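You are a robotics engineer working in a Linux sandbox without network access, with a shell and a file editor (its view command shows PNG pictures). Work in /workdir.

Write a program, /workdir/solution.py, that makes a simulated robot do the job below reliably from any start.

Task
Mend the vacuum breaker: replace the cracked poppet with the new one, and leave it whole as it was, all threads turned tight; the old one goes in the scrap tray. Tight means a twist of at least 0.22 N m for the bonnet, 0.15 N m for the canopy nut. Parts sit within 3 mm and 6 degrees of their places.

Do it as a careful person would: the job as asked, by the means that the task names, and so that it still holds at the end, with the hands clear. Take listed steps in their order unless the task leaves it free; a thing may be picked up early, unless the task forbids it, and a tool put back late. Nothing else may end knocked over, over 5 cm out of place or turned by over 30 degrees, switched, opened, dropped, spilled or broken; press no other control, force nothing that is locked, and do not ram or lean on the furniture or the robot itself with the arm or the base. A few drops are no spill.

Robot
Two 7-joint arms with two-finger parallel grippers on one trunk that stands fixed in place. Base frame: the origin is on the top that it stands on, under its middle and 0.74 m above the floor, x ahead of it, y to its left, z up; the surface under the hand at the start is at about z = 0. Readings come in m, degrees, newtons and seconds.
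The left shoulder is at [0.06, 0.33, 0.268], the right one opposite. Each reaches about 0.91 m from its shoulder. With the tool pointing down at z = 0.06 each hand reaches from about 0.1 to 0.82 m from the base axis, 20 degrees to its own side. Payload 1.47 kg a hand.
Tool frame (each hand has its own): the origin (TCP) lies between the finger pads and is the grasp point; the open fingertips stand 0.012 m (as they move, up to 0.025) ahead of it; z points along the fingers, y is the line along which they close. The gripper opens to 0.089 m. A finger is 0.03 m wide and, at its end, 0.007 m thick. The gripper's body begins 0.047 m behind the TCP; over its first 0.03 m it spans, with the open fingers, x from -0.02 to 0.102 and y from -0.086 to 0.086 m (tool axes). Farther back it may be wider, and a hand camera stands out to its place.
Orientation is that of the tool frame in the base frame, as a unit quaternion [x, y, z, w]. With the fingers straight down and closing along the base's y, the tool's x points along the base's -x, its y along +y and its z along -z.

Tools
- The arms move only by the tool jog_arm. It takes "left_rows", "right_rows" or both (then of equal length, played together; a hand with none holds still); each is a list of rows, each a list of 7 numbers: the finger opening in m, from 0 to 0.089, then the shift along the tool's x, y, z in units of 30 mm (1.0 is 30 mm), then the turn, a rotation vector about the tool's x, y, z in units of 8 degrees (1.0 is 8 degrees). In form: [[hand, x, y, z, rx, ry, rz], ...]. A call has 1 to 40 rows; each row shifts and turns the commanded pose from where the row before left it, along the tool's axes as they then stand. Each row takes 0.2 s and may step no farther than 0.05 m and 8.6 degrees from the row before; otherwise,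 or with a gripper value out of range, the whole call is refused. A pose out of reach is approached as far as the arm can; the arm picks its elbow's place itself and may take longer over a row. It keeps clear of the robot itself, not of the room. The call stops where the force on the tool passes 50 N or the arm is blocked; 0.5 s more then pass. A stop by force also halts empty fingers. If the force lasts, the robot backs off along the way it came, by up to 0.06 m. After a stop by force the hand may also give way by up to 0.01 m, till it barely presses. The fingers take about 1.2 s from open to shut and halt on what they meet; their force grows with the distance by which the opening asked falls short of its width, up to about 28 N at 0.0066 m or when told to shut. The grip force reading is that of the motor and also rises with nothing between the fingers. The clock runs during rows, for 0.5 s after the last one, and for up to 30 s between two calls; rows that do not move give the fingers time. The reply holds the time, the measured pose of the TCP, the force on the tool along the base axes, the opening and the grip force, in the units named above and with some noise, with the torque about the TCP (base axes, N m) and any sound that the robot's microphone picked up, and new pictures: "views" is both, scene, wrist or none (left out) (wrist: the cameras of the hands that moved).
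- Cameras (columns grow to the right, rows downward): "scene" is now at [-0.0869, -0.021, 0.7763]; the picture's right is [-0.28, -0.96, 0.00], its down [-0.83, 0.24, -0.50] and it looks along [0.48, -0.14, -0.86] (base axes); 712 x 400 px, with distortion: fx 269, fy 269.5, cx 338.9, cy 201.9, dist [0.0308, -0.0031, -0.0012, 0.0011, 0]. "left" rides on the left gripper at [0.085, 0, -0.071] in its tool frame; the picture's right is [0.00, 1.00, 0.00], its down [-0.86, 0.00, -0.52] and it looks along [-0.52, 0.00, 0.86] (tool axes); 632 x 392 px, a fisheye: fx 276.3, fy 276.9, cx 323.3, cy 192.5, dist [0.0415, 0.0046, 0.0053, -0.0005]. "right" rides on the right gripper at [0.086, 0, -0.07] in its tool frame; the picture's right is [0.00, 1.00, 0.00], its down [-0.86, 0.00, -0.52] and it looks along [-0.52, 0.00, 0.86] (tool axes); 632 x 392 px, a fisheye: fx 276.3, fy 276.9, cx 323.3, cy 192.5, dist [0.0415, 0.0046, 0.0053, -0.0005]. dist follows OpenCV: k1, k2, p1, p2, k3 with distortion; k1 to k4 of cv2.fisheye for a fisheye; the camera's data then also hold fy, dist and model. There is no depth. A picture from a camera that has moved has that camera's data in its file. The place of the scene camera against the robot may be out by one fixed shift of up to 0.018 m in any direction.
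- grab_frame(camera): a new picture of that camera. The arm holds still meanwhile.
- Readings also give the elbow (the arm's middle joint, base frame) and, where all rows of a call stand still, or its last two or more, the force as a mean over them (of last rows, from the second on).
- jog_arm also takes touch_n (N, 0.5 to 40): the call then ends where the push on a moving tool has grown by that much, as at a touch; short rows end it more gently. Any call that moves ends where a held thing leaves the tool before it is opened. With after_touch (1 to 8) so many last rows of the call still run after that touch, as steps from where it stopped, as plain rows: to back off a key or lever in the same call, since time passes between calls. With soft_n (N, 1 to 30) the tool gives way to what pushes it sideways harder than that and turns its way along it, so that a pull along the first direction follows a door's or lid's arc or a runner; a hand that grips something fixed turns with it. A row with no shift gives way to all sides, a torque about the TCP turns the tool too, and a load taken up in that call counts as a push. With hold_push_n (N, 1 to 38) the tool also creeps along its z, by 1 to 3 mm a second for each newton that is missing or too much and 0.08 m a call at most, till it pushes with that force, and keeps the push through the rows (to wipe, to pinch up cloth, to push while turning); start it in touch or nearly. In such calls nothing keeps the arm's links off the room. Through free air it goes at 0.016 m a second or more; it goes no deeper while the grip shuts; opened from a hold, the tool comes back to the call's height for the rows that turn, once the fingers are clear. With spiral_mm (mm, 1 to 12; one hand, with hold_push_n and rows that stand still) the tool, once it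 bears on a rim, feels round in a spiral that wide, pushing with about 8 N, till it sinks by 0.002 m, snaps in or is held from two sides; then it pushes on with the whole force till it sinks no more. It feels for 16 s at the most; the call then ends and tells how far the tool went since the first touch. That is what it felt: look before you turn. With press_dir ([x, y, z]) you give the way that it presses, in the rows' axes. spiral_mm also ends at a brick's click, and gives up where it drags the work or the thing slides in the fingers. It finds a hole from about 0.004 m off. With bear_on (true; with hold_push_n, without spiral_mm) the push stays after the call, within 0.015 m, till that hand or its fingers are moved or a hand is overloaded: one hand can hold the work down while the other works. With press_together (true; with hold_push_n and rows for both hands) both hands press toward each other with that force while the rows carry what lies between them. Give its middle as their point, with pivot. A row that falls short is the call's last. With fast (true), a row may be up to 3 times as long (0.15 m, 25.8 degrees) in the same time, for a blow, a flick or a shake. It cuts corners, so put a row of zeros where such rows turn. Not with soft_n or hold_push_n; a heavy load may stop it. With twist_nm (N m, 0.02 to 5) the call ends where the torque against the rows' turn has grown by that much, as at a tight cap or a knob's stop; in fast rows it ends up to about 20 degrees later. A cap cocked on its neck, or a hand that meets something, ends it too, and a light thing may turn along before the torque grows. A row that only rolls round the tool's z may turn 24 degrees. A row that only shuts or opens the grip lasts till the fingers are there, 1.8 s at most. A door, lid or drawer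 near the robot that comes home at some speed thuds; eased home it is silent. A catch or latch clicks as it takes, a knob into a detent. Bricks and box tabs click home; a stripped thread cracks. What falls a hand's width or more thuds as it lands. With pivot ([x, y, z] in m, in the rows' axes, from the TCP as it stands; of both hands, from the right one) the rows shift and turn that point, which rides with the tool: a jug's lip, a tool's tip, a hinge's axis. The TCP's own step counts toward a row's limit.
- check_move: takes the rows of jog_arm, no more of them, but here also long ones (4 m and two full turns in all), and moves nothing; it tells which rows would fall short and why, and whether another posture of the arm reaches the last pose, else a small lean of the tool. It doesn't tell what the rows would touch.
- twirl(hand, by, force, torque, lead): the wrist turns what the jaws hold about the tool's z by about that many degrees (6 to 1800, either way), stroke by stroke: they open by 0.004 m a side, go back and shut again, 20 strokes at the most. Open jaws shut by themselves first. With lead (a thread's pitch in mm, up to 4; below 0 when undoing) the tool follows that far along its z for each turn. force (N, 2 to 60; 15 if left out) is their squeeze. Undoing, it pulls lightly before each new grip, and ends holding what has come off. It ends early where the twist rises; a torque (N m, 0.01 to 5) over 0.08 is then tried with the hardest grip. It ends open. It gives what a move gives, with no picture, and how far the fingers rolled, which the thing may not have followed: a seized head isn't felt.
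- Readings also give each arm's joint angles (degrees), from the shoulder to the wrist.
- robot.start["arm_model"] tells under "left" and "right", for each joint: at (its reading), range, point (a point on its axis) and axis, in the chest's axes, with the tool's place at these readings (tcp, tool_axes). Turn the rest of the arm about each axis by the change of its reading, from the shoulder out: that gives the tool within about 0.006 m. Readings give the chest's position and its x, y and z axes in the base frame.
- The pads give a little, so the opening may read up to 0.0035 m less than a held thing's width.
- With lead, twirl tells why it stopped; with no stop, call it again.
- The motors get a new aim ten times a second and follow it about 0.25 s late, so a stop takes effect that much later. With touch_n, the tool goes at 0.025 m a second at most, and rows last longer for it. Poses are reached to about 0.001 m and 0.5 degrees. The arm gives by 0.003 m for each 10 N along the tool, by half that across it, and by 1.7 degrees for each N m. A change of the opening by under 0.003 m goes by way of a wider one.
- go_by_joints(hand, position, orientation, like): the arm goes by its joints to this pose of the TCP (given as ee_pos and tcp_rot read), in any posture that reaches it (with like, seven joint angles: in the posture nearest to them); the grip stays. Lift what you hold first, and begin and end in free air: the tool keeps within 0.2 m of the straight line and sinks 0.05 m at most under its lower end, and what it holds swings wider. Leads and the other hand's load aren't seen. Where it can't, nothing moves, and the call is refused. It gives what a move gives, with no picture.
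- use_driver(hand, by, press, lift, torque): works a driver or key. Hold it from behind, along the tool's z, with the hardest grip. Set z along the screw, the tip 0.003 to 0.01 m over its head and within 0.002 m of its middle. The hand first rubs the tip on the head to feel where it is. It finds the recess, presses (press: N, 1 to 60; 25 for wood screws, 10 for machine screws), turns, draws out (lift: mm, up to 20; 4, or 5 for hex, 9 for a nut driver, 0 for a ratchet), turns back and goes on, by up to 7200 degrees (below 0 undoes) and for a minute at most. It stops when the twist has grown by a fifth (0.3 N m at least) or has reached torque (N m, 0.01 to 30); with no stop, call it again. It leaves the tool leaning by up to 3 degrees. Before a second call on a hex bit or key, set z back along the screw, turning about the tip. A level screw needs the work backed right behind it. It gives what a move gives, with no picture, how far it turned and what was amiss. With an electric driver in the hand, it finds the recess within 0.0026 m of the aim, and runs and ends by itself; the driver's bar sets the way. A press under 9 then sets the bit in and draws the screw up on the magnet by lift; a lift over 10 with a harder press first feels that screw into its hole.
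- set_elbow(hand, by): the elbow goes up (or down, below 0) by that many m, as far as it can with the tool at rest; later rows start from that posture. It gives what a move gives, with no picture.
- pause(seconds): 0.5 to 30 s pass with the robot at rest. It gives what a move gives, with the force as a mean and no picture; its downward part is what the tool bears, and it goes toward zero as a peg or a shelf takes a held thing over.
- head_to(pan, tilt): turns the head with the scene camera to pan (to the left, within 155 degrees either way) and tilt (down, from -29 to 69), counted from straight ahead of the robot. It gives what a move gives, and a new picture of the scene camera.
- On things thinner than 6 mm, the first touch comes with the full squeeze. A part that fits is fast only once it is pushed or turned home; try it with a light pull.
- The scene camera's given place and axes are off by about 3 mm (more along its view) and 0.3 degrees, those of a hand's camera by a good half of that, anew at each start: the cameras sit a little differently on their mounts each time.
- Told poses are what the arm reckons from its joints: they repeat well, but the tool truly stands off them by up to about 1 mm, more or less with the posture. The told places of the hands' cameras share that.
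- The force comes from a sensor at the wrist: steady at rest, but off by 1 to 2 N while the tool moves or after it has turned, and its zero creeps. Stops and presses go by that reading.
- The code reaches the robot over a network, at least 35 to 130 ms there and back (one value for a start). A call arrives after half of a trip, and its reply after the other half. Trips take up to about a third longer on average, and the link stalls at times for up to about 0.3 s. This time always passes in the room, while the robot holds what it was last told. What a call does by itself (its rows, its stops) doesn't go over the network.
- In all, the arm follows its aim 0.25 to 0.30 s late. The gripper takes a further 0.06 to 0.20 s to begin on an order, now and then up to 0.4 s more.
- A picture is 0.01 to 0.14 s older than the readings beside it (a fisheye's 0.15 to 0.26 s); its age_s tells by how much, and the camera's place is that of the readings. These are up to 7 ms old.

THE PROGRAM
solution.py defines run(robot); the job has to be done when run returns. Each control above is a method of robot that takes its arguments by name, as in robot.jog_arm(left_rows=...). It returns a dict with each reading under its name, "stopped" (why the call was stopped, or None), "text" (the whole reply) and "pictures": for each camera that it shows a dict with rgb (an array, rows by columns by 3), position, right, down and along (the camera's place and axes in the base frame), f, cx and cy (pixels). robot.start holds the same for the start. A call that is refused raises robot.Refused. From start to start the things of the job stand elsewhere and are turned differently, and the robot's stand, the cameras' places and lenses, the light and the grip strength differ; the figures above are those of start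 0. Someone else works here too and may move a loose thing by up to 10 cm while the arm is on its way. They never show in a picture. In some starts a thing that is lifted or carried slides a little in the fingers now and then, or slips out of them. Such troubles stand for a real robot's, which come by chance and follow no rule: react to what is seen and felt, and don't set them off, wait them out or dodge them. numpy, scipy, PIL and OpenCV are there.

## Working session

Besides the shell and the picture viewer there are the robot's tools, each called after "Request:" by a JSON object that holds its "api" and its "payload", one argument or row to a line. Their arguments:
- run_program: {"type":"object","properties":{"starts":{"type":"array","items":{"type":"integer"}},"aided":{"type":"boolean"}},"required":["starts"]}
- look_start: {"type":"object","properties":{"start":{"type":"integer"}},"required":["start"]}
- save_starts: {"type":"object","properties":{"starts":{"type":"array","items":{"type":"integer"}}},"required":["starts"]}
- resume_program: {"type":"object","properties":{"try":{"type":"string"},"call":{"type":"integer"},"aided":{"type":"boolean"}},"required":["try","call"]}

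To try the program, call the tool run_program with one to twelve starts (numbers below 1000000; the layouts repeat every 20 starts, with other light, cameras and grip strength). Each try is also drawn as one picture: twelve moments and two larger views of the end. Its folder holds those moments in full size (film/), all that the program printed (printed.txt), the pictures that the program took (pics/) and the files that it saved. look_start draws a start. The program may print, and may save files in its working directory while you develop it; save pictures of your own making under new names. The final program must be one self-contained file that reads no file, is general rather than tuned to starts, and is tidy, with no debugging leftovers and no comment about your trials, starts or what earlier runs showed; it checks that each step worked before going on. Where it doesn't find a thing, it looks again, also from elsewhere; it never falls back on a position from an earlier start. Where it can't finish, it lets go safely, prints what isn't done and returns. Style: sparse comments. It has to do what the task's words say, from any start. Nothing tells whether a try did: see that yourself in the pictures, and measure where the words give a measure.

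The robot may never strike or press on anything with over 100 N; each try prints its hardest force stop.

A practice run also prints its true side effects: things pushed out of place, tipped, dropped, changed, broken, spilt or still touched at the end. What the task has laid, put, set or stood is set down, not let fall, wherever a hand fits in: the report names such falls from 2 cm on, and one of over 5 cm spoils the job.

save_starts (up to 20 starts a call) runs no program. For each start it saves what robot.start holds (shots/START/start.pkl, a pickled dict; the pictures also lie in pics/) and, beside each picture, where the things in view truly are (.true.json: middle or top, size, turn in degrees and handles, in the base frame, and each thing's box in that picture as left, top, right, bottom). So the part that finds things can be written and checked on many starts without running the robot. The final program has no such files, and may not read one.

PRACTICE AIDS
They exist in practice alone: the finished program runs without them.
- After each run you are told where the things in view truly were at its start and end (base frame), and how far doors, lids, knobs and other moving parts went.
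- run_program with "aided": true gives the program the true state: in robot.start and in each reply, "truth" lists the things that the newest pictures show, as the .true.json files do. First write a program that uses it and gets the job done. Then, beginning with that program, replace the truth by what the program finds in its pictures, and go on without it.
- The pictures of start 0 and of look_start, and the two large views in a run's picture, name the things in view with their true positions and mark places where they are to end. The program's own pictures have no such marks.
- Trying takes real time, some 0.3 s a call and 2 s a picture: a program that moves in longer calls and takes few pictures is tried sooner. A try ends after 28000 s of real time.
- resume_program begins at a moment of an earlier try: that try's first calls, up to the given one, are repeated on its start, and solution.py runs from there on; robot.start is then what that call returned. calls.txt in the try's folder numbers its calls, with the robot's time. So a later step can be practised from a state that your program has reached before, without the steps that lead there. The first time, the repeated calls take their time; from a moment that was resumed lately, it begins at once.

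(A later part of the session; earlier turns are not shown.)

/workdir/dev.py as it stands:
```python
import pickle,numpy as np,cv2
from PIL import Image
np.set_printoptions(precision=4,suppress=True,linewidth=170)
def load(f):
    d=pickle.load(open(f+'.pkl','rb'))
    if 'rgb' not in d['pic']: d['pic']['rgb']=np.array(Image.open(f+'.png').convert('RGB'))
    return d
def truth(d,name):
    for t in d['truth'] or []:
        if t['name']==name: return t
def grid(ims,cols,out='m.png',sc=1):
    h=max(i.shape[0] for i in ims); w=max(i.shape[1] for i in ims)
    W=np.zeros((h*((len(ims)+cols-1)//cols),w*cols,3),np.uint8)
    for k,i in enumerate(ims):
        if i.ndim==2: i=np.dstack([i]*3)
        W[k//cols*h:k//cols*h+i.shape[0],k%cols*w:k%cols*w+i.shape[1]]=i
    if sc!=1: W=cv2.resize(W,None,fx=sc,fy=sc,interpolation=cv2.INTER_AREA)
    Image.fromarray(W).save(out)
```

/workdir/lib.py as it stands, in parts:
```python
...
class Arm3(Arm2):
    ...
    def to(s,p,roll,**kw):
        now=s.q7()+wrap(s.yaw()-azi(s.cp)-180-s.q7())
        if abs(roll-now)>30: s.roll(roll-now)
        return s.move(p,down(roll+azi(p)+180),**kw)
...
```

View /workdir/m.png

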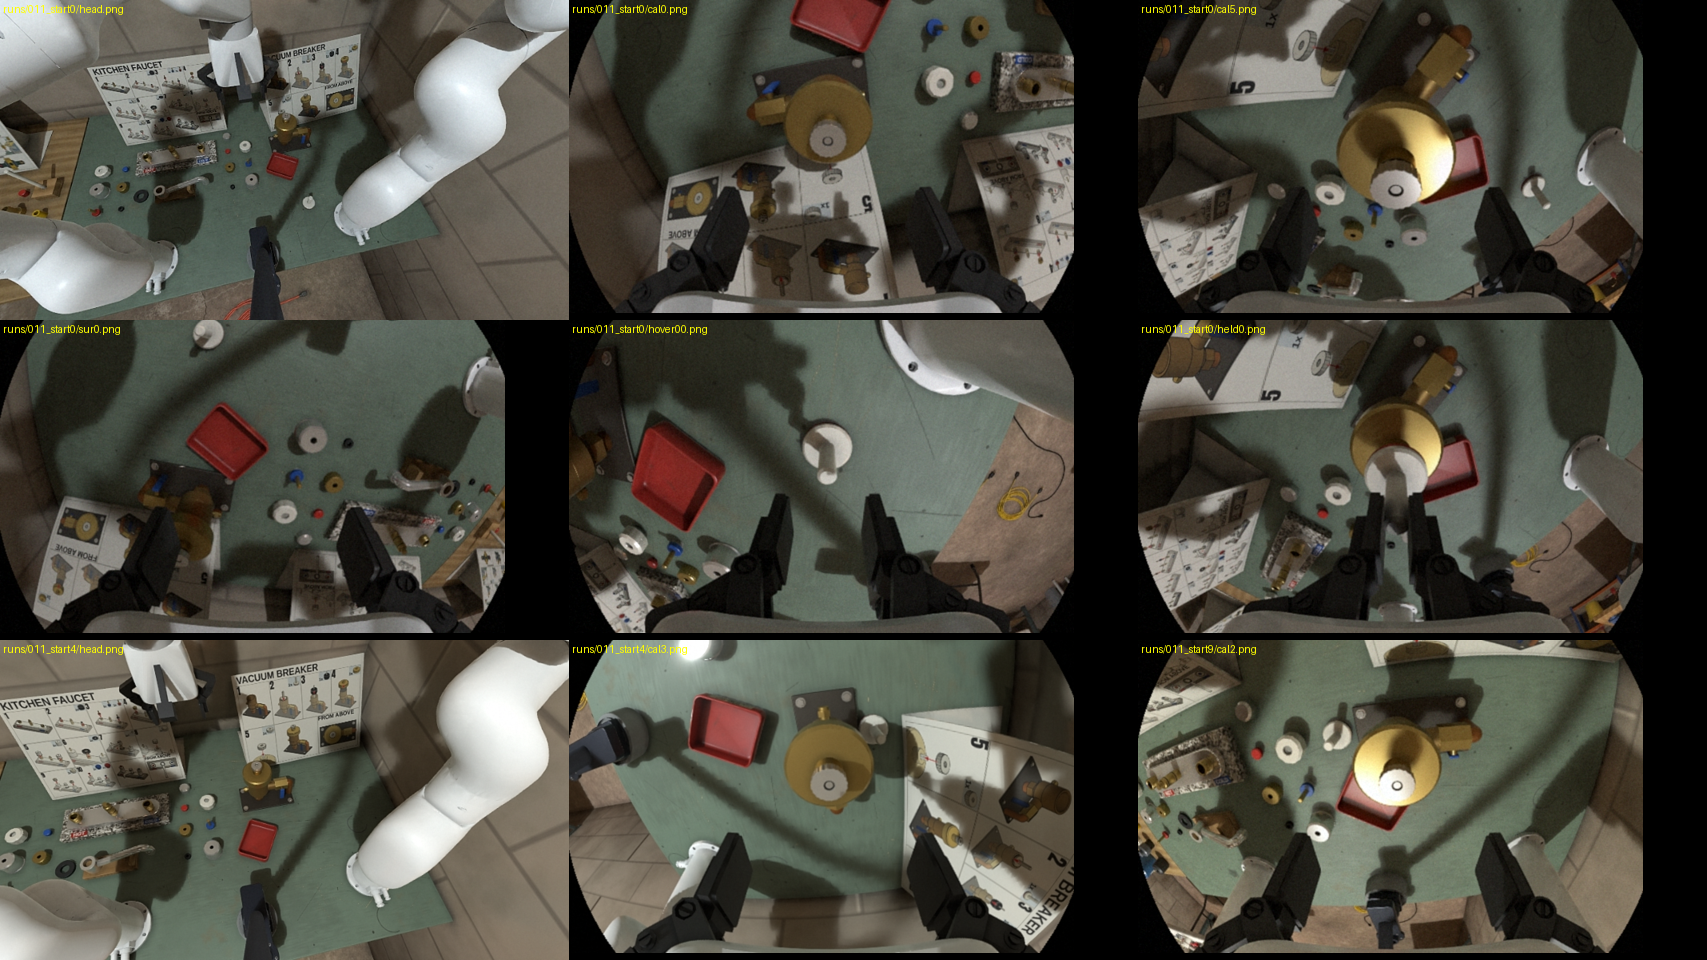

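View /workdir/m1.png

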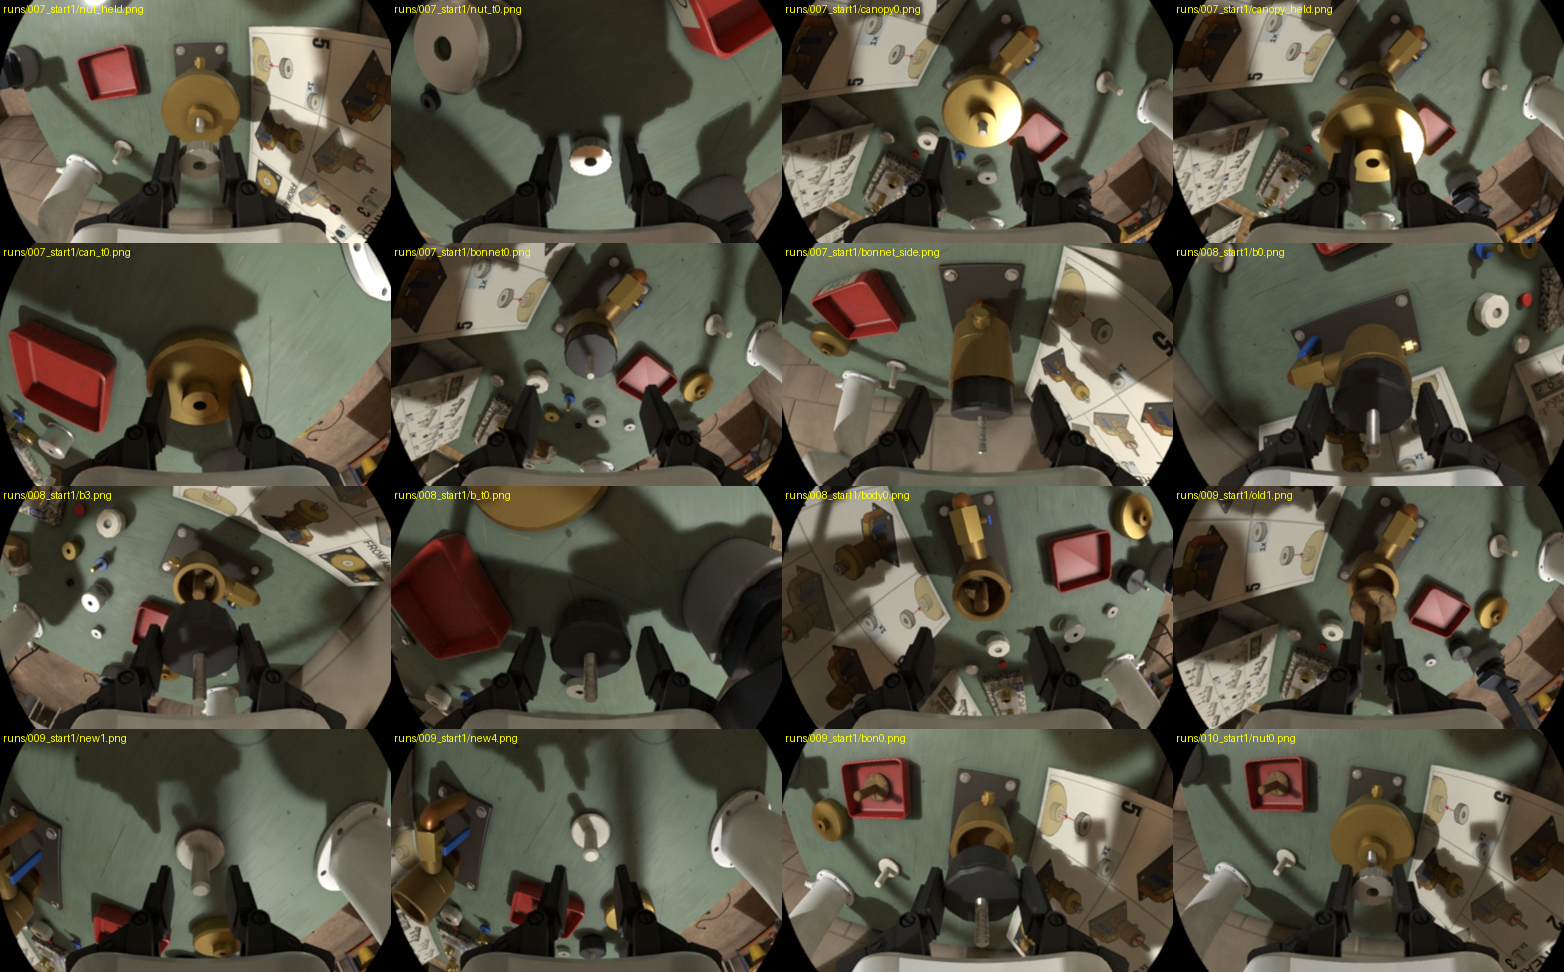

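```bash
cd /workdir && cat > t1.py <<'E'
from dev import *; from cam import Cam
import glob
for s in (0,2,3,4,5,7,8,9,11,16,17,18):
    out=[]
    for n in ('head','cal0','cal1','cal2','cal3','cal5','sur0','sur1','hover00','grip0','low0'):
        try: d=load(f'runs/011_start{s}/{n}')
        except Exception: continue
        rgb=d['pic']['rgb']; L=np.log(cv2.GaussianBlur(rgb.astype(np.float32),(0,0),1.2)+4)
        v=L[...,1]-0.6*L[...,0]-0.4*L[...,2]; w=L[...,0]-L[...,2]
        m=(L[...,1]>np.log(45))&(v>0.06)&(w<0.35)
        H,a,b=np.histogram2d(v[m],w[m],[np.arange(0,0.4,0.005),np.arange(-0.5,0.4,0.01)]); H=cv2.GaussianBlur(H,(0,0),2)
        i,j=np.unravel_index(H.argmax(),H.shape); out.append(f'{a[i]:.2f}/{b[j]:+.2f}/{np.median(rgb[...,1][m]):.0f}')
    print(s,' '.join(out))
d=load('runs/011_start0/cal0'); print({k:v for k,v in d['pic'].items() if k!='rgb'}); print({k:v for k,v in d['r'].items() if k not in('truth','text')}); print(d['truth'][:3])
st=pickle.load(open('shots/0/start.pkl','rb')); print(st['arm_model']['left'], st['pictures'].keys())
E
python t1.py; grep -h -i -A3 "reach" runs/00[1-6]*/printed.txt | cut -c1-600 | head -20
```

```text
0 0.14/-0.05/87 0.12/+0.02/82 0.09/-0.01/90 0.11/+0.01/89 0.11/+0.01/86 0.10/+0.01/91 0.12/+0.01/81 0.10/+0.00/95 0.09/-0.02/103 0.09/-0.02/97 0.12/+0.00/96
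2 0.16/+0.02/103 0.15/+0.07/93 0.12/+0.04/107 0.14/+0.06/103 0.14/+0.06/105 0.14/+0.05/108 0.15/+0.06/104 0.14/+0.05/109 0.14/+0.04/101 0.12/+0.03/105 0.14/+0.04/106
3 0.16/-0.09/94 0.14/+0.05/100 0.12/+0.02/124 0.14/+0.04/115 0.14/+0.05/109 0.14/+0.04/108 0.14/+0.04/103 0.14/+0.04/116 0.14/+0.03/117 0.14/+0.03/113 0.13/+0.03/108
4 0.14/+0.02/97 0.14/+0.00/95 0.12/-0.02/107 0.14/+0.00/106 0.14/+0.00/113 0.14/+0.00/108 0.14/+0.00/110 0.14/-0.01/103
5 0.15/-0.04/90 0.14/+0.03/98 0.12/+0.01/118 0.14/+0.03/98 0.14/+0.03/111 0.14/+0.02/109 0.14/+0.03/98 0.14/+0.02/117 0.12/+0.00/101 0.12/+0.00/99 0.12/+0.01/98
7 0.13/+0.08/106 0.12/+0.11/94 0.10/+0.08/120 0.12/+0.10/101 0.12/+0.10/96 0.12/+0.10/96 0.12/+0.10/108 0.12/+0.09/106 0.12/+0.33/80 0.12/+0.33/72 0.12/+0.09/112
8 0.14/+0.09/92 0.15/+0.05/108 0.12/+0.03/127 0.15/+0.05/130 0.14/+0.05/140 0.15/+0.05/139 0.15/+0.05/133 0.14/+0.05/145 0.14/+0.26/112 0.14/+0.26/70 0.14/+0.04/147
9 0.14/+0.07/103 0.14/+0.08/106 0.12/+0.06/117 0.14/+0.08/110 0.14/+0.08/106 0.14/+0.07/112 0.14/+0.08/107 0.14/+0.07/110
11 0.14/-0.02/90 0.13/+0.03/81 0.10/+0.01/100 0.12/+0.03/97 0.12/+0.03/88 0.12/+0.02/93 0.13/+0.03/81 0.12/+0.02/95 0.11/+0.01/93 0.10/+0.00/87 0.10/+0.00/92
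16 0.14/+0.11/110 0.12/+0.07/111 0.09/+0.05/127 0.12/+0.07/110 0.11/+0.07/110 0.11/+0.06/110 0.12/+0.07/104 0.11/+0.06/114 0.12/+0.06/108 0.07/+0.04/111 0.11/+0.06/115
17 0.15/+0.06/103 0.16/+0.04/95 0.14/+0.02/104 0.15/+0.03/106 0.16/+0.04/95 0.15/+0.03/104 0.16/+0.03/107 0.15/+0.03/109 0.14/+0.01/97 0.14/+0.01/89 0.14/+0.02/100
18 0.14/+0.02/105 0.14/+0.09/83 0.10/+0.07/93 0.13/+0.09/81 0.13/+0.09/89 0.13/+0.09/86 0.14/+0.09/91 0.13/+0.08/87 0.12/+0.08/83 0.12/+0.08/76 0.12/+0.08/93
{'position': array([ 0.3364, -0.1574,  0.3298]), 'right': array([ 0.1633,  0.9865, -0.0023]), 'down': array([ 0.8445, -0.1386,  0.5173]), 'along': array([ 0.5101, -0.0864, -0.8558]), 'f': 276.3, 'cx': 323.3, 'cy': 192.5, 'fy': 276.9, 'dist': array([ 0.0415,  0.0046,  0.0053, -0.0005]), 'model': 'fisheye', 'age_s': 0.222}
{'stopped': None, 'time_s': 7.9, 'left_ee_pos': [0.4203, -0.1726, 0.26], 'left_tcp_rot': [0.082, 0.997, -0.001, 0.0], 'left_force': [-0.2, 0.2, 0.2], 'left_mean force': [-0.11, 0.12, 0.17], 'left_torque': [-0.04, -0.03, 0.01], 'left_opening': 0.0889, 'left_gripper_force': 0.1, 'left_joint angles': [46.2, 30.2, 11.8, 71.2, -6.0, 79.1, -131.8], 'left_elbow': [0.1849, 0.1841, 0.4951], 'right_ee_pos': [0.418, -0.1233, 0.765], 'right_tcp_rot': [0.653, -0.653, 0.098, -0.371], 'right_force': [-0.7, 0.0, 0.5], 'right_mean force': [-0.64, -0.12, 0.44], 'right_torque': [-0.01, -0.03, -0.03], 'right_opening': 0.0889, 'right_gripper_force': 0.1, 'right_joint angles': [21.5, -0.7, 8.0, 36.2, 0.6, 99.4, 119.9], 'right_elbow': [0.102, -0.3051, 0.5618], "left joints allow a turn about the tool's z of": [50.0, -320.0], 'chest position': [0.0, 0.0002, 0.268], 'chest axes': [[1.0, 0.0, 0.0], [0.0, 1.0, 0.0], [0.0, 0.0, 1.0]], 'head pan, tilt': [-12.1, 60.0]}
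[{'name': 'new poppet', 'centre': [0.144, -0.197, 0.029], 'size': [0.045, 0.045, 0.058], 'yaw': 83.0, 'tilt': 0, 'foot_top_z': [0.0, 0.058]}, {'name': 'canopy', 'centre': [0.42, -0.173, 0.14], 'size': [0.084, 0.084, 0.038], 'yaw': -90.0, 'tilt': 0, 'foot_top_z': [0.121, 0.159]}, {'name': 'bonnet', 'centre': [0.42, -0.173, 0.139], 'size': [0.056, 0.056, 0.068], 'yaw': -90.0, 'tilt': 0, 'foot_top_z': [0.105, 0.173]}]
{'at': [43.48, -6.02, 9.57, 95.86, 1.02, 90.07, -126.87], 'range': [[-175.0, 175.0], [-116.0, 118.0], [-175.0, 175.0], [-3.0, 181.0], [-175.0, 175.0], [-95.0, 178.0], [-175.0, 175.0]], 'point': [[0.06, 0.33, 0.0], [0.06, 0.33, 0.0], [0.0377, 0.3511, 0.2914], [0.0691, 0.3094, 0.2968], [0.274, 0.0351, 0.3748], [0.274, 0.0351, 0.3748], [0.3197, -0.0256, 0.2778]], 'axis': [[0.0, 0.0, -1.0], [0.6881, 0.7256, 0.0], [0.0761, -0.0721, -0.9945], [0.7986, 0.6017, 0.0174], [-0.6017, 0.7987, -0.0013], [0.7987, 0.6017, -0.0003], [0.0002, 0.0002, 1.0]], 'slides': [False, False, False, False, False, False, False], 'tcp': [0.3197, -0.0257, 0.128], 'tool_axes': [[-1.0, -0.0022, 0.0002], [-0.0022, 1.0, -0.0002], [-0.0002, -0.0002, -1.0]]} dict_keys(['scene', 'right', 'left'])
every row is in reach
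every row is in reach
every row is in reach
twirl t 157.0 p [0.4204, -0.0731, 0.1888] e [ -1.    0.4 -68.2] F [0.1, -0.5, 0.5] T [0.03, 0.01, 0.0] o 0.0441 gf 0.0 q [45.6, 15.9, 2.5, 103.3, 0.1, 61.5, 159.8] None
   | ['fingers rolled: -930.0', 'strokes: 6']
     ['new poppet', [0.23, -0.234, 0.029], [0.045, 0.045, 0.058], -163.0, 0, [0.0, 0.058]]
```

```bash
cd /workdir && cat > src/a_parts.py <<'E'
"""Replaces the poppet of the vacuum breaker with the left arm, guided by its hand camera."""
from collections import namedtuple
from dataclasses import dataclass
from functools import cached_property

import cv2
import numpy as np
from scipy import ndimage
from scipy.optimize import minimize
from scipy.spatial.transform import Rotation

UP = np.array([0.0, 0.0, 1.0])
WIDE = 0.089

Pose = namedtuple("Pose", "foot axis")
Aim = namedtuple("Aim", "position roll pitch", defaults=[0.0])


@dataclass(frozen=True)
class Part:
    """A turned part as a stack of drums; heights count from its foot."""

    name: str
    drums: tuple  # radius, bottom, top, tint
    rings: tuple  # radius and height of further edges
    gripped: int  # the drum that the fingers take
    hold: float  # height of the fingertips
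    seat: float  # height of its foot in the whole breaker
    pitch: float = 0.0
    thread: float = 0.0  # degrees from free to tight
    torque: float = 0.0

    @property
    def radius(self):
        return max(drum[0] for drum in self.drums)

    @property
    def height(self):
        return max(drum[2] for drum in self.drums)

    @property
    def width(self):
        return 2 * self.drums[self.gripped][0]


def poppet(name, tint):
    return Part(name, ((0.0225, 0, 0.009, tint), (0.007, 0.009, 0.058, tint)), (), 1, 0.040, 0.075)


NUT = Part("canopy nut", ((0.0147, 0, 0.015, "pale"),), ((0.0045, 0.015),),
           0, 0.002, 0.159, 0.00125, 2160, 0.27)
CANOPY = Part("canopy", ((0.042, 0, 0.0205, "brass"), (0.039, 0.0205, 0.024, "brass"),
                         (0.013, 0.024, 0.038, "brass")), ((0.0055, 0.038),), 2, 0.0255, 0.121)
BONNET = Part("bonnet", ((0.022, 0, 0.012, "black"), (0.0277, 0.012, 0.036, "black"),
                         (0.0037, 0.036, 0.068, "pale")), (), 1, 0.016, 0.105, 0.002, 1080, 0.38)
OLD = poppet("cracked poppet", "brown")
NEW = poppet("new poppet", "pale")


class Trouble(Exception):
    """A step did not work out."""


def wrap(angle):
    return (angle + 180) % 360 - 180


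def unit(vector):
    return vector / (np.linalg.norm(vector, axis=-1, keepdims=True) + 1e-12)


def lean(axis):
    return np.degrees(np.arccos(np.clip(axis[2], -1, 1)))


def frame(axis):
    side = unit(np.cross(axis, [1, 0, 0] if abs(axis[0]) < 0.9 else [0, 1, 0]))
    return np.column_stack([np.cross(side, axis), side, axis])


def lattice(*ranges):
    return np.stack(np.meshgrid(*ranges, indexing="ij"), -1).astype(float)


def circle(radius, height, count):
    angles = np.arange(count) * 2 * np.pi / count
    return np.column_stack([radius * np.cos(angles), radius * np.sin(angles), np.full(count, height)])


def fingertip(opening):
    """How far the fingertips stand ahead of the TCP; they swing on links."""
    return np.sqrt(0.055 ** 2 - (opening / 2 - 0.009) ** 2) - 0.030


def hand_blocks(opening):
    """The gripper as convex blocks, each by two sections: z, x from, x to, y from, y to."""
    tip, gap = fingertip(opening), opening / 2
    finger = [(tip, -0.015, 0.015, gap, gap + 0.007),
              (tip - 0.036, -0.016, 0.016, gap, gap + 0.016),
              (tip - 0.058, -0.017, 0.017, gap, gap + 0.036),
              (-0.09, -0.018, 0.018, 0.01, 0.05)]
    other = [(z, x0, x1, -y1, -y0) for z, x0, x1, y0, y1 in finger]
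    palm = [(-0.047, -0.02, 0.02, -0.05, 0.05), (-0.1, -0.038, 0.038, -0.055, 0.055),
            (-0.3, -0.06, 0.06, -0.06, 0.06)]
    camera = [(-0.06, 0.06, 0.102, -0.025, 0.025), (-0.12, 0.02, 0.12, -0.03, 0.03)]
    return [np.array(pair) for piece in (finger, other, palm, camera) for pair in zip(piece, piece[1:])]


def block_points(block, spacing):
    def steps(a, b):
        return np.linspace(a, b, 2 + int(np.max(np.abs(b - a)) / spacing))

    return np.vstack([lattice(steps(x0, x1), steps(y0, y1), [z]).reshape(-1, 3)
                      for z, x0, x1, y0, y1 in steps(*block)])
E
cat > src/b_view.py <<'E'


def ramp(value, zero, one):
    return np.clip((value - zero) / (one - zero), 0, 1)


class View:
    """A picture with its camera, its colour classes and its edges."""

    def __init__(self, picture):
        self.rgb = np.asarray(picture["rgb"], np.float32)
        self.origin = np.array(picture["position"], float)
        left, _, right = np.linalg.svd([picture["right"], picture["down"], picture["along"]])
        self.axes = left @ right
        self.focal = np.array([picture["f"], picture.get("fy", picture["f"])])
        self.centre = np.array([picture["cx"], picture["cy"]])
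        self.dist = np.array(picture.get("dist", np.zeros(5)), float)
        self.fisheye = picture.get("model") == "fisheye"
        self.tool = np.eye(3)
        rows, columns = np.indices(self.rgb.shape[:2])
        rim = 0.49 * self.rgb.shape[1] if self.fisheye else np.inf
        self.clear = (np.hypot(columns - self.centre[0], rows - self.centre[1]) < rim).astype(np.float32)
        self.tensors = {}

    def project(self, points):
        x, y, z = np.moveaxis((points - self.origin) @ self.axes.T, -1, 0)
        k = self.dist
        if self.fisheye:
            r = np.hypot(x, y) + 1e-12
            angle = np.arctan2(r, z)
            s = angle * angle
            gain = angle * (1 + s * (k[0] + s * (k[1] + s * (k[2] + s * k[3])))) / r
            u, v = x * gain, y * gain
        else:
            x, y = x / np.maximum(z, 1e-3), y / np.maximum(z, 1e-3)
            s = np.minimum(x * x + y * y, 4)
            gain = 1 + s * (k[0] + s * (k[1] + s * k[4]))
            u = x * gain + 2 * k[2] * x * y + k[3] * (s + 2 * x * x)
            v = y * gain + 2 * k[3] * x * y + k[2] * (s + 2 * y * y)
        return np.stack([u, v], -1) * self.focal + self.centre

    @staticmethod
    def sample(image, pixels):
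        flat = np.clip(pixels, -9, 9999).astype(np.float32).reshape(1, -1, 2)
        values = [cv2.remap(image, flat[:, i:i + 30000], None, cv2.INTER_LINEAR)[0]
                  for i in range(0, flat.shape[1], 30000)]
        return np.concatenate(values).reshape(pixels.shape[:-1] + image.shape[2:])

    def at(self, image, points):
        return self.sample(image, self.project(points))

    def hide(self, points):
        hull = cv2.convexHull(np.clip(self.project(points), -3000, 3000).astype(np.int32))
        cv2.fillConvexPoly(self.clear, hull, 0)
        cv2.polylines(self.clear, [hull], True, 0, 5)

    def mount(self, position, rotation, opening, shift):
        """Makes this a view from the hand: corrects the camera's place and hides the gripper."""
        self.tool = rotation
        self.origin = self.origin + rotation @ shift
        for block in hand_blocks(opening)[:7]:
            self.hide(position + block_points(block, 0.02) @ rotation.T)
        return self

    @cached_property
    def colour(self):
        """Greenness, warmth and brightness against the bench mat; shade leaves the first unchanged."""
        red, green, blue = np.moveaxis(np.log(cv2.GaussianBlur(self.rgb, (0, 0), 1.2) + 4), -1, 0)
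        greenness, warmth = green - 0.6 * red - 0.4 * blue, red - blue
        mat = (green > np.log(35)) & (greenness > 0.07) & (np.abs(warmth) < 0.4)
        mat = ndimage.binary_erosion(mat, iterations=3)
        if mat.sum() < 500:
            return greenness - 0.13, warmth - 0.05, green - np.log(100)
        return (greenness - np.median(greenness[mat]), warmth - np.percentile(warmth[mat], 20),
                green - np.percentile(green[mat], 80))

    @cached_property
    def tints(self):
        green, warm, light = self.colour
        return {
            "mat": ramp(green, -0.08, -0.05) * ramp(warm, 0.55, 0.4) * ramp(warm, -0.3, -0.2),
            "red": ramp(green, -0.22, -0.34) * ramp(warm, 0.1, 0.3),
        }

    def tensor(self, blur):
        if blur not in self.tensors:
            image = cv2.GaussianBlur(np.log(self.rgb + 20), (0, 0), blur)
            dx, dy = cv2.Scharr(image, -1, 1, 0) / 32, cv2.Scharr(image, -1, 0, 1) / 32
            self.tensors[blur] = np.dstack([(dx * dx).mean(2), (dx * dy).mean(2), (dy * dy).mean(2)])
        return self.tensors[blur]
E
cat > sdev.py <<'E'
from dev import *
import glob,time
for _f in sorted(glob.glob('/workdir/src/*.py')): exec(compile(open(_f).read(),_f,'exec'))
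def view(f,shift=None):
    d=load(f); v=View(d['pic']); v.d=d; r=d['r']; v.name=f
    if v.fisheye:
        if shift is None: shift=d.get('shift',np.zeros(3))
        v.p=np.array(r['left_ee_pos']); v.mount(v.p,Rotation.from_quat(r['left_tcp_rot']).as_matrix(),r['left_opening'],shift)
    return v
E
cat > t2.py <<'E'
from sdev import *
ims=[]
for f in ['011_start0/cal0','011_start0/hover00','011_start0/held0','007_start1/nut_held','009_start1/bon0','011_start3/grip0']:
    v=view('runs/'+f); im=(255*(v.rgb/255)**0.5).astype(np.uint8)
    e=cv2.morphologyEx(v.clear,cv2.MORPH_GRADIENT,np.ones((2,2)))>0; im[e]=(255,255,0); ims.append(im)
grid(ims,3,sc=0.9)
E
python t2.py
```

```text
(no output)
```

View /workdir/m.png

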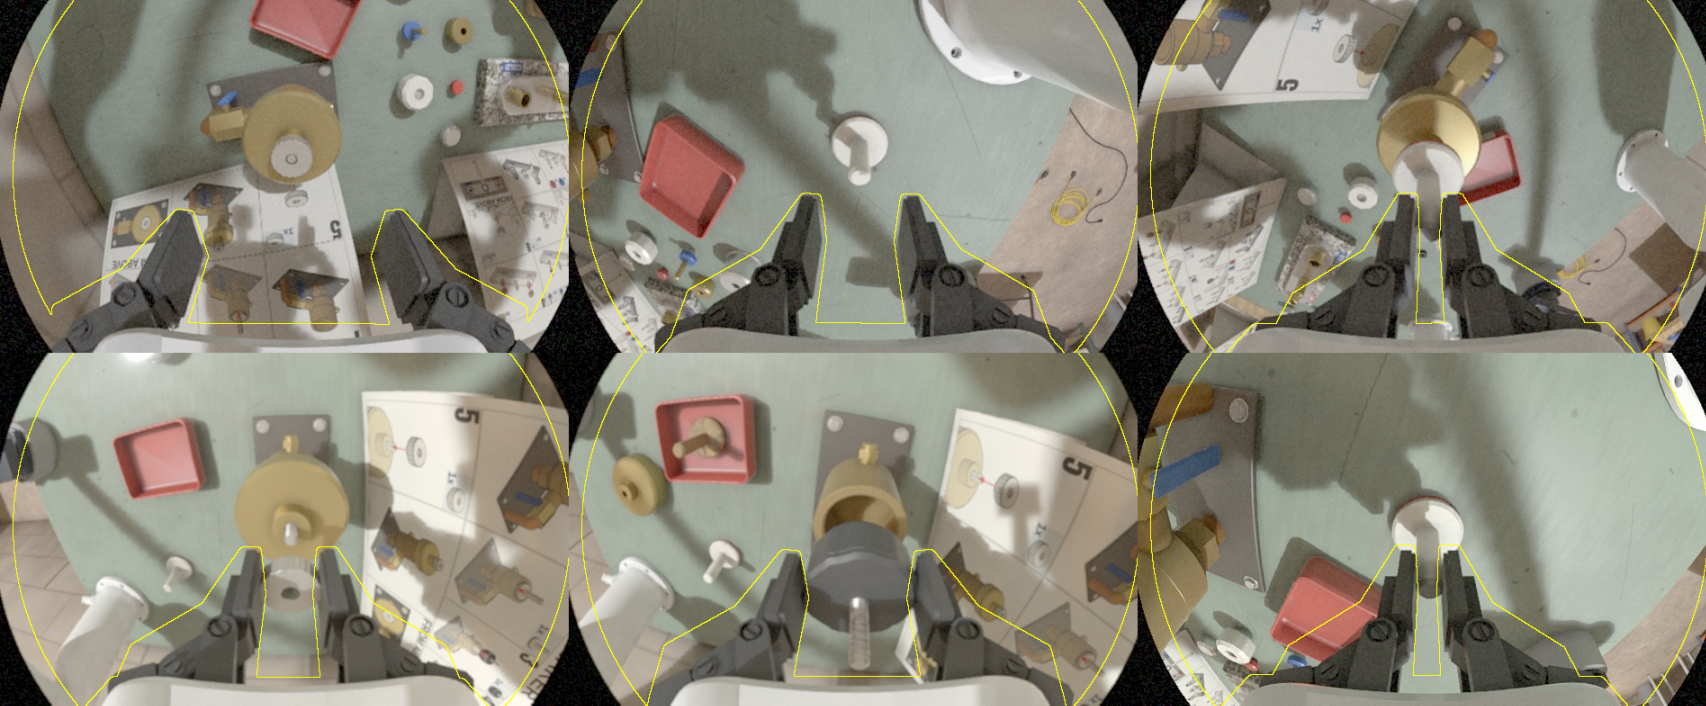

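```bash
cd /workdir && cat > src/d_bench.py <<'E'


class Bench:
    """What stands on the bench: space counts as free once the mat was seen through it."""

    CELL = 0.005
    CORNER = np.array([-0.15, -0.7])
    LEVELS = np.arange(0, 0.095, 0.01)

    def __init__(self):
        self.voxels = lattice(np.arange(self.CORNER[0], 0.8, self.CELL),
                              np.arange(self.CORNER[1], 0.6, self.CELL), self.LEVELS)
        self.cells = self.voxels[:, :, 0]
        self.taken = np.ones(self.voxels.shape[:3], bool)

    def carve(self, view):
        mat = cv2.erode(view.tints["mat"] * view.clear, np.ones((3, 3)))
        self.taken[self.taken] = view.at(mat, self.voxels[self.taken]) < 0.5

    def around(self, point, radius):
        return np.linalg.norm(self.cells[..., :2] - point[:2], axis=-1) <= radius

    def lookup(self, chart, points):
        index = np.rint((points[..., :2] - self.CORNER) / self.CELL).astype(int)
        index = np.clip(index, 0, np.array(chart.shape) - 1)
        return chart[index[..., 0], index[..., 1]]

    def distance(self, chart):
        return ndimage.distance_transform_edt(~chart) * self.CELL

    def heights(self):
        """Small things as carved; wide covered stretches (leaflets, walls) rise steeply."""
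        covered = ndimage.binary_opening(self.taken[..., 0], border_value=1)
        tops = (self.taken * (self.LEVELS + 0.01)).max(2) * covered
        wide = self.distance(self.distance(~covered) > 0.09) < 0.09
        return np.where(wide, np.minimum(0.02 + 2.7 * self.distance(~wide), 0.27), tops).astype(np.float32)

    def widen(self, heights, margin):
        steps = np.arange(-round(margin / self.CELL), round(margin / self.CELL) + 1) * self.CELL
        return cv2.dilate(heights, (np.hypot(*np.meshgrid(steps, steps)) < margin + 0.002).astype(np.uint8))
E
cat > t3.py <<'E'
from sdev import *
ims=[]
for s in (0,2,3,4,5,7,8,9,11,16,17,18):
    b=Bench(); t=time.time()
    for n in ('cal0','cal1','cal2','cal3','cal4','cal5','cal6','sur0','sur1'): b.carve(view(f'runs/011_start{s}/{n}'))
    h=b.heights(); im=cv2.applyColorMap((np.sqrt(h/0.27)*255).astype(np.uint8),cv2.COLORMAP_TURBO)[::-1,::-1,::-1]
    ims.append(cv2.resize(im[15:175,30:240],None,fx=2,fy=2,interpolation=0))
print(time.time()-t)
grid(ims,4)
E
python t3.py
```

```text
0.3748352527618408
```

View /workdir/m.png

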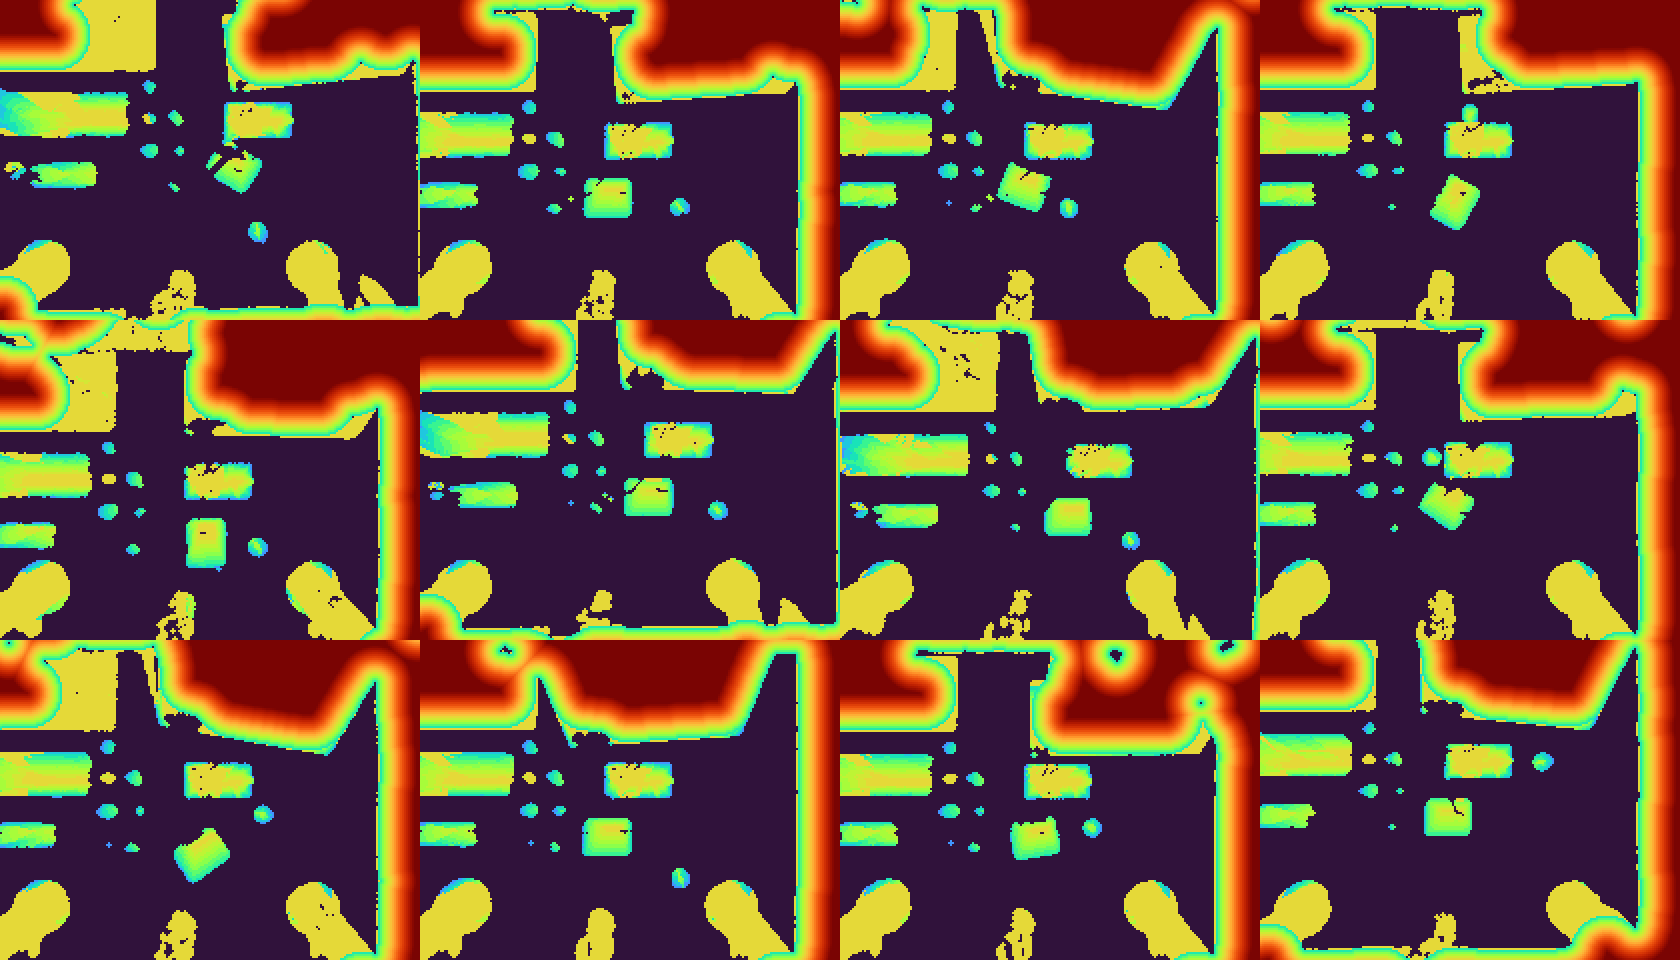

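```bash
cd /workdir && python - <<'E'
import re
s=open('src/b_view.py').read()
s=s.replace('''        return {
            "mat": ramp(green, -0.08, -0.05) * ramp(warm, 0.55, 0.4) * ramp(warm, -0.3, -0.2),
''','''        unshaded = warm + 0.22 * np.clip(light, -1.3, 0)
        return {
            "mat": ramp(green, -0.085, -0.055) * ramp(np.abs(unshaded), 0.27, 0.17) * ramp(light, 0.65, 0.5)
            * ramp(light, -2.0, -1.7),
''')
open('src/b_view.py','w').write(s)
E
cat > t2.py <<'E'
from sdev import *
ims=[]
for f in ['011_start0/cal5','011_start2/cal0','011_start7/hover00','011_start16/grip0','008_start1/b_t0','011_start5/sur1']:
    v=view('runs/'+f); im=(255*(v.rgb/255)**0.7).astype(np.uint8)
    ims+=[im,(v.tints['mat']*255).astype(np.uint8)]
grid(ims,4,sc=0.65)
E
python t2.py
```

```text
(no output)
```

View /workdir/m.png

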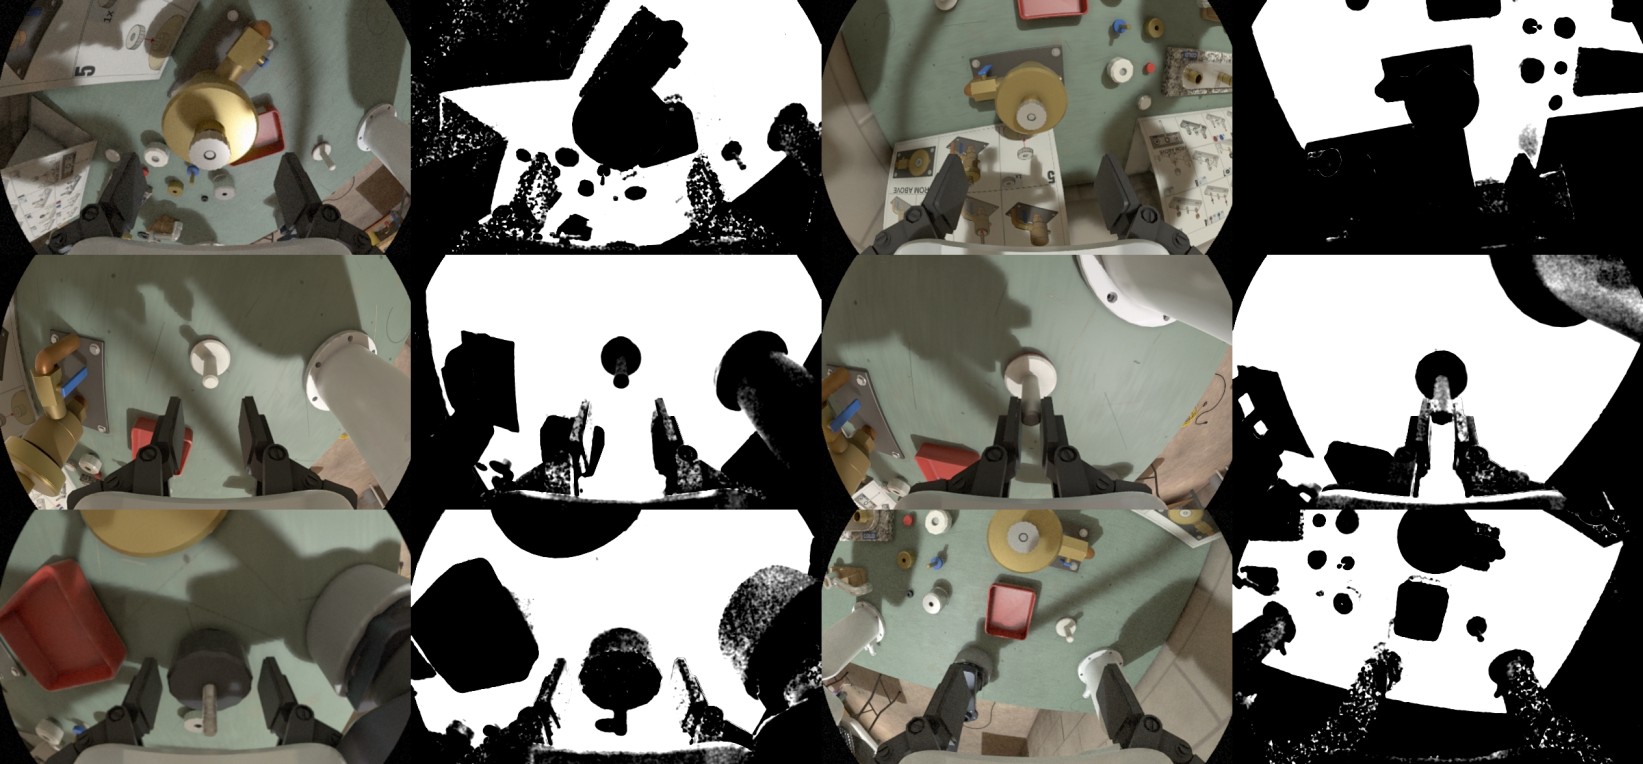

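```bash
cd /workdir && python - <<'E'
s=open('src/d_bench.py').read()
s=s.replace('''        self.taken = np.ones(self.voxels.shape[:3], bool)
''','''        self.votes = np.zeros(self.voxels.shape[:3])
''').replace('''        mat = cv2.erode(view.tints["mat"] * view.clear, np.ones((3, 3)))
        self.taken[self.taken] = view.at(mat, self.voxels[self.taken]) < 0.5
''','''        mat = cv2.erode(view.tints["mat"], np.ones((3, 3)))
        self.votes += view.at((mat - 0.4) * view.clear, self.voxels)
''').replace('''        covered = ndimage.binary_opening(self.taken[..., 0], border_value=1)
        tops = (self.taken * (self.LEVELS + 0.01)).max(2) * covered
''','''        taken = self.votes <= 0
        covered = ndimage.binary_opening(taken[..., :3].any(2), border_value=1)
        tops = (taken * (self.LEVELS + 0.01)).max(2) * covered
''').replace('0.09) < 0.09','0.075) < 0.075')
open('src/d_bench.py','w').write(s)
s=open('t3.py').read()
s=s.replace("b.carve(view(f'runs/011_start{s}/{n}'))","""
        v=view(f'runs/011_start{s}/{n}')
        if n=='cal0': c=np.array(truth(v.d,'canopy')['centre'])*[1,1,0]
        v.hide(c+np.vstack([circle(0.044,0.12,24),circle(0.044,0.145,24),circle(0.016,0.175,12)])); b.carve(v)""")
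open('t3.py','w').write(s)
E
python t3.py
```

```text
0.3964118957519531
```

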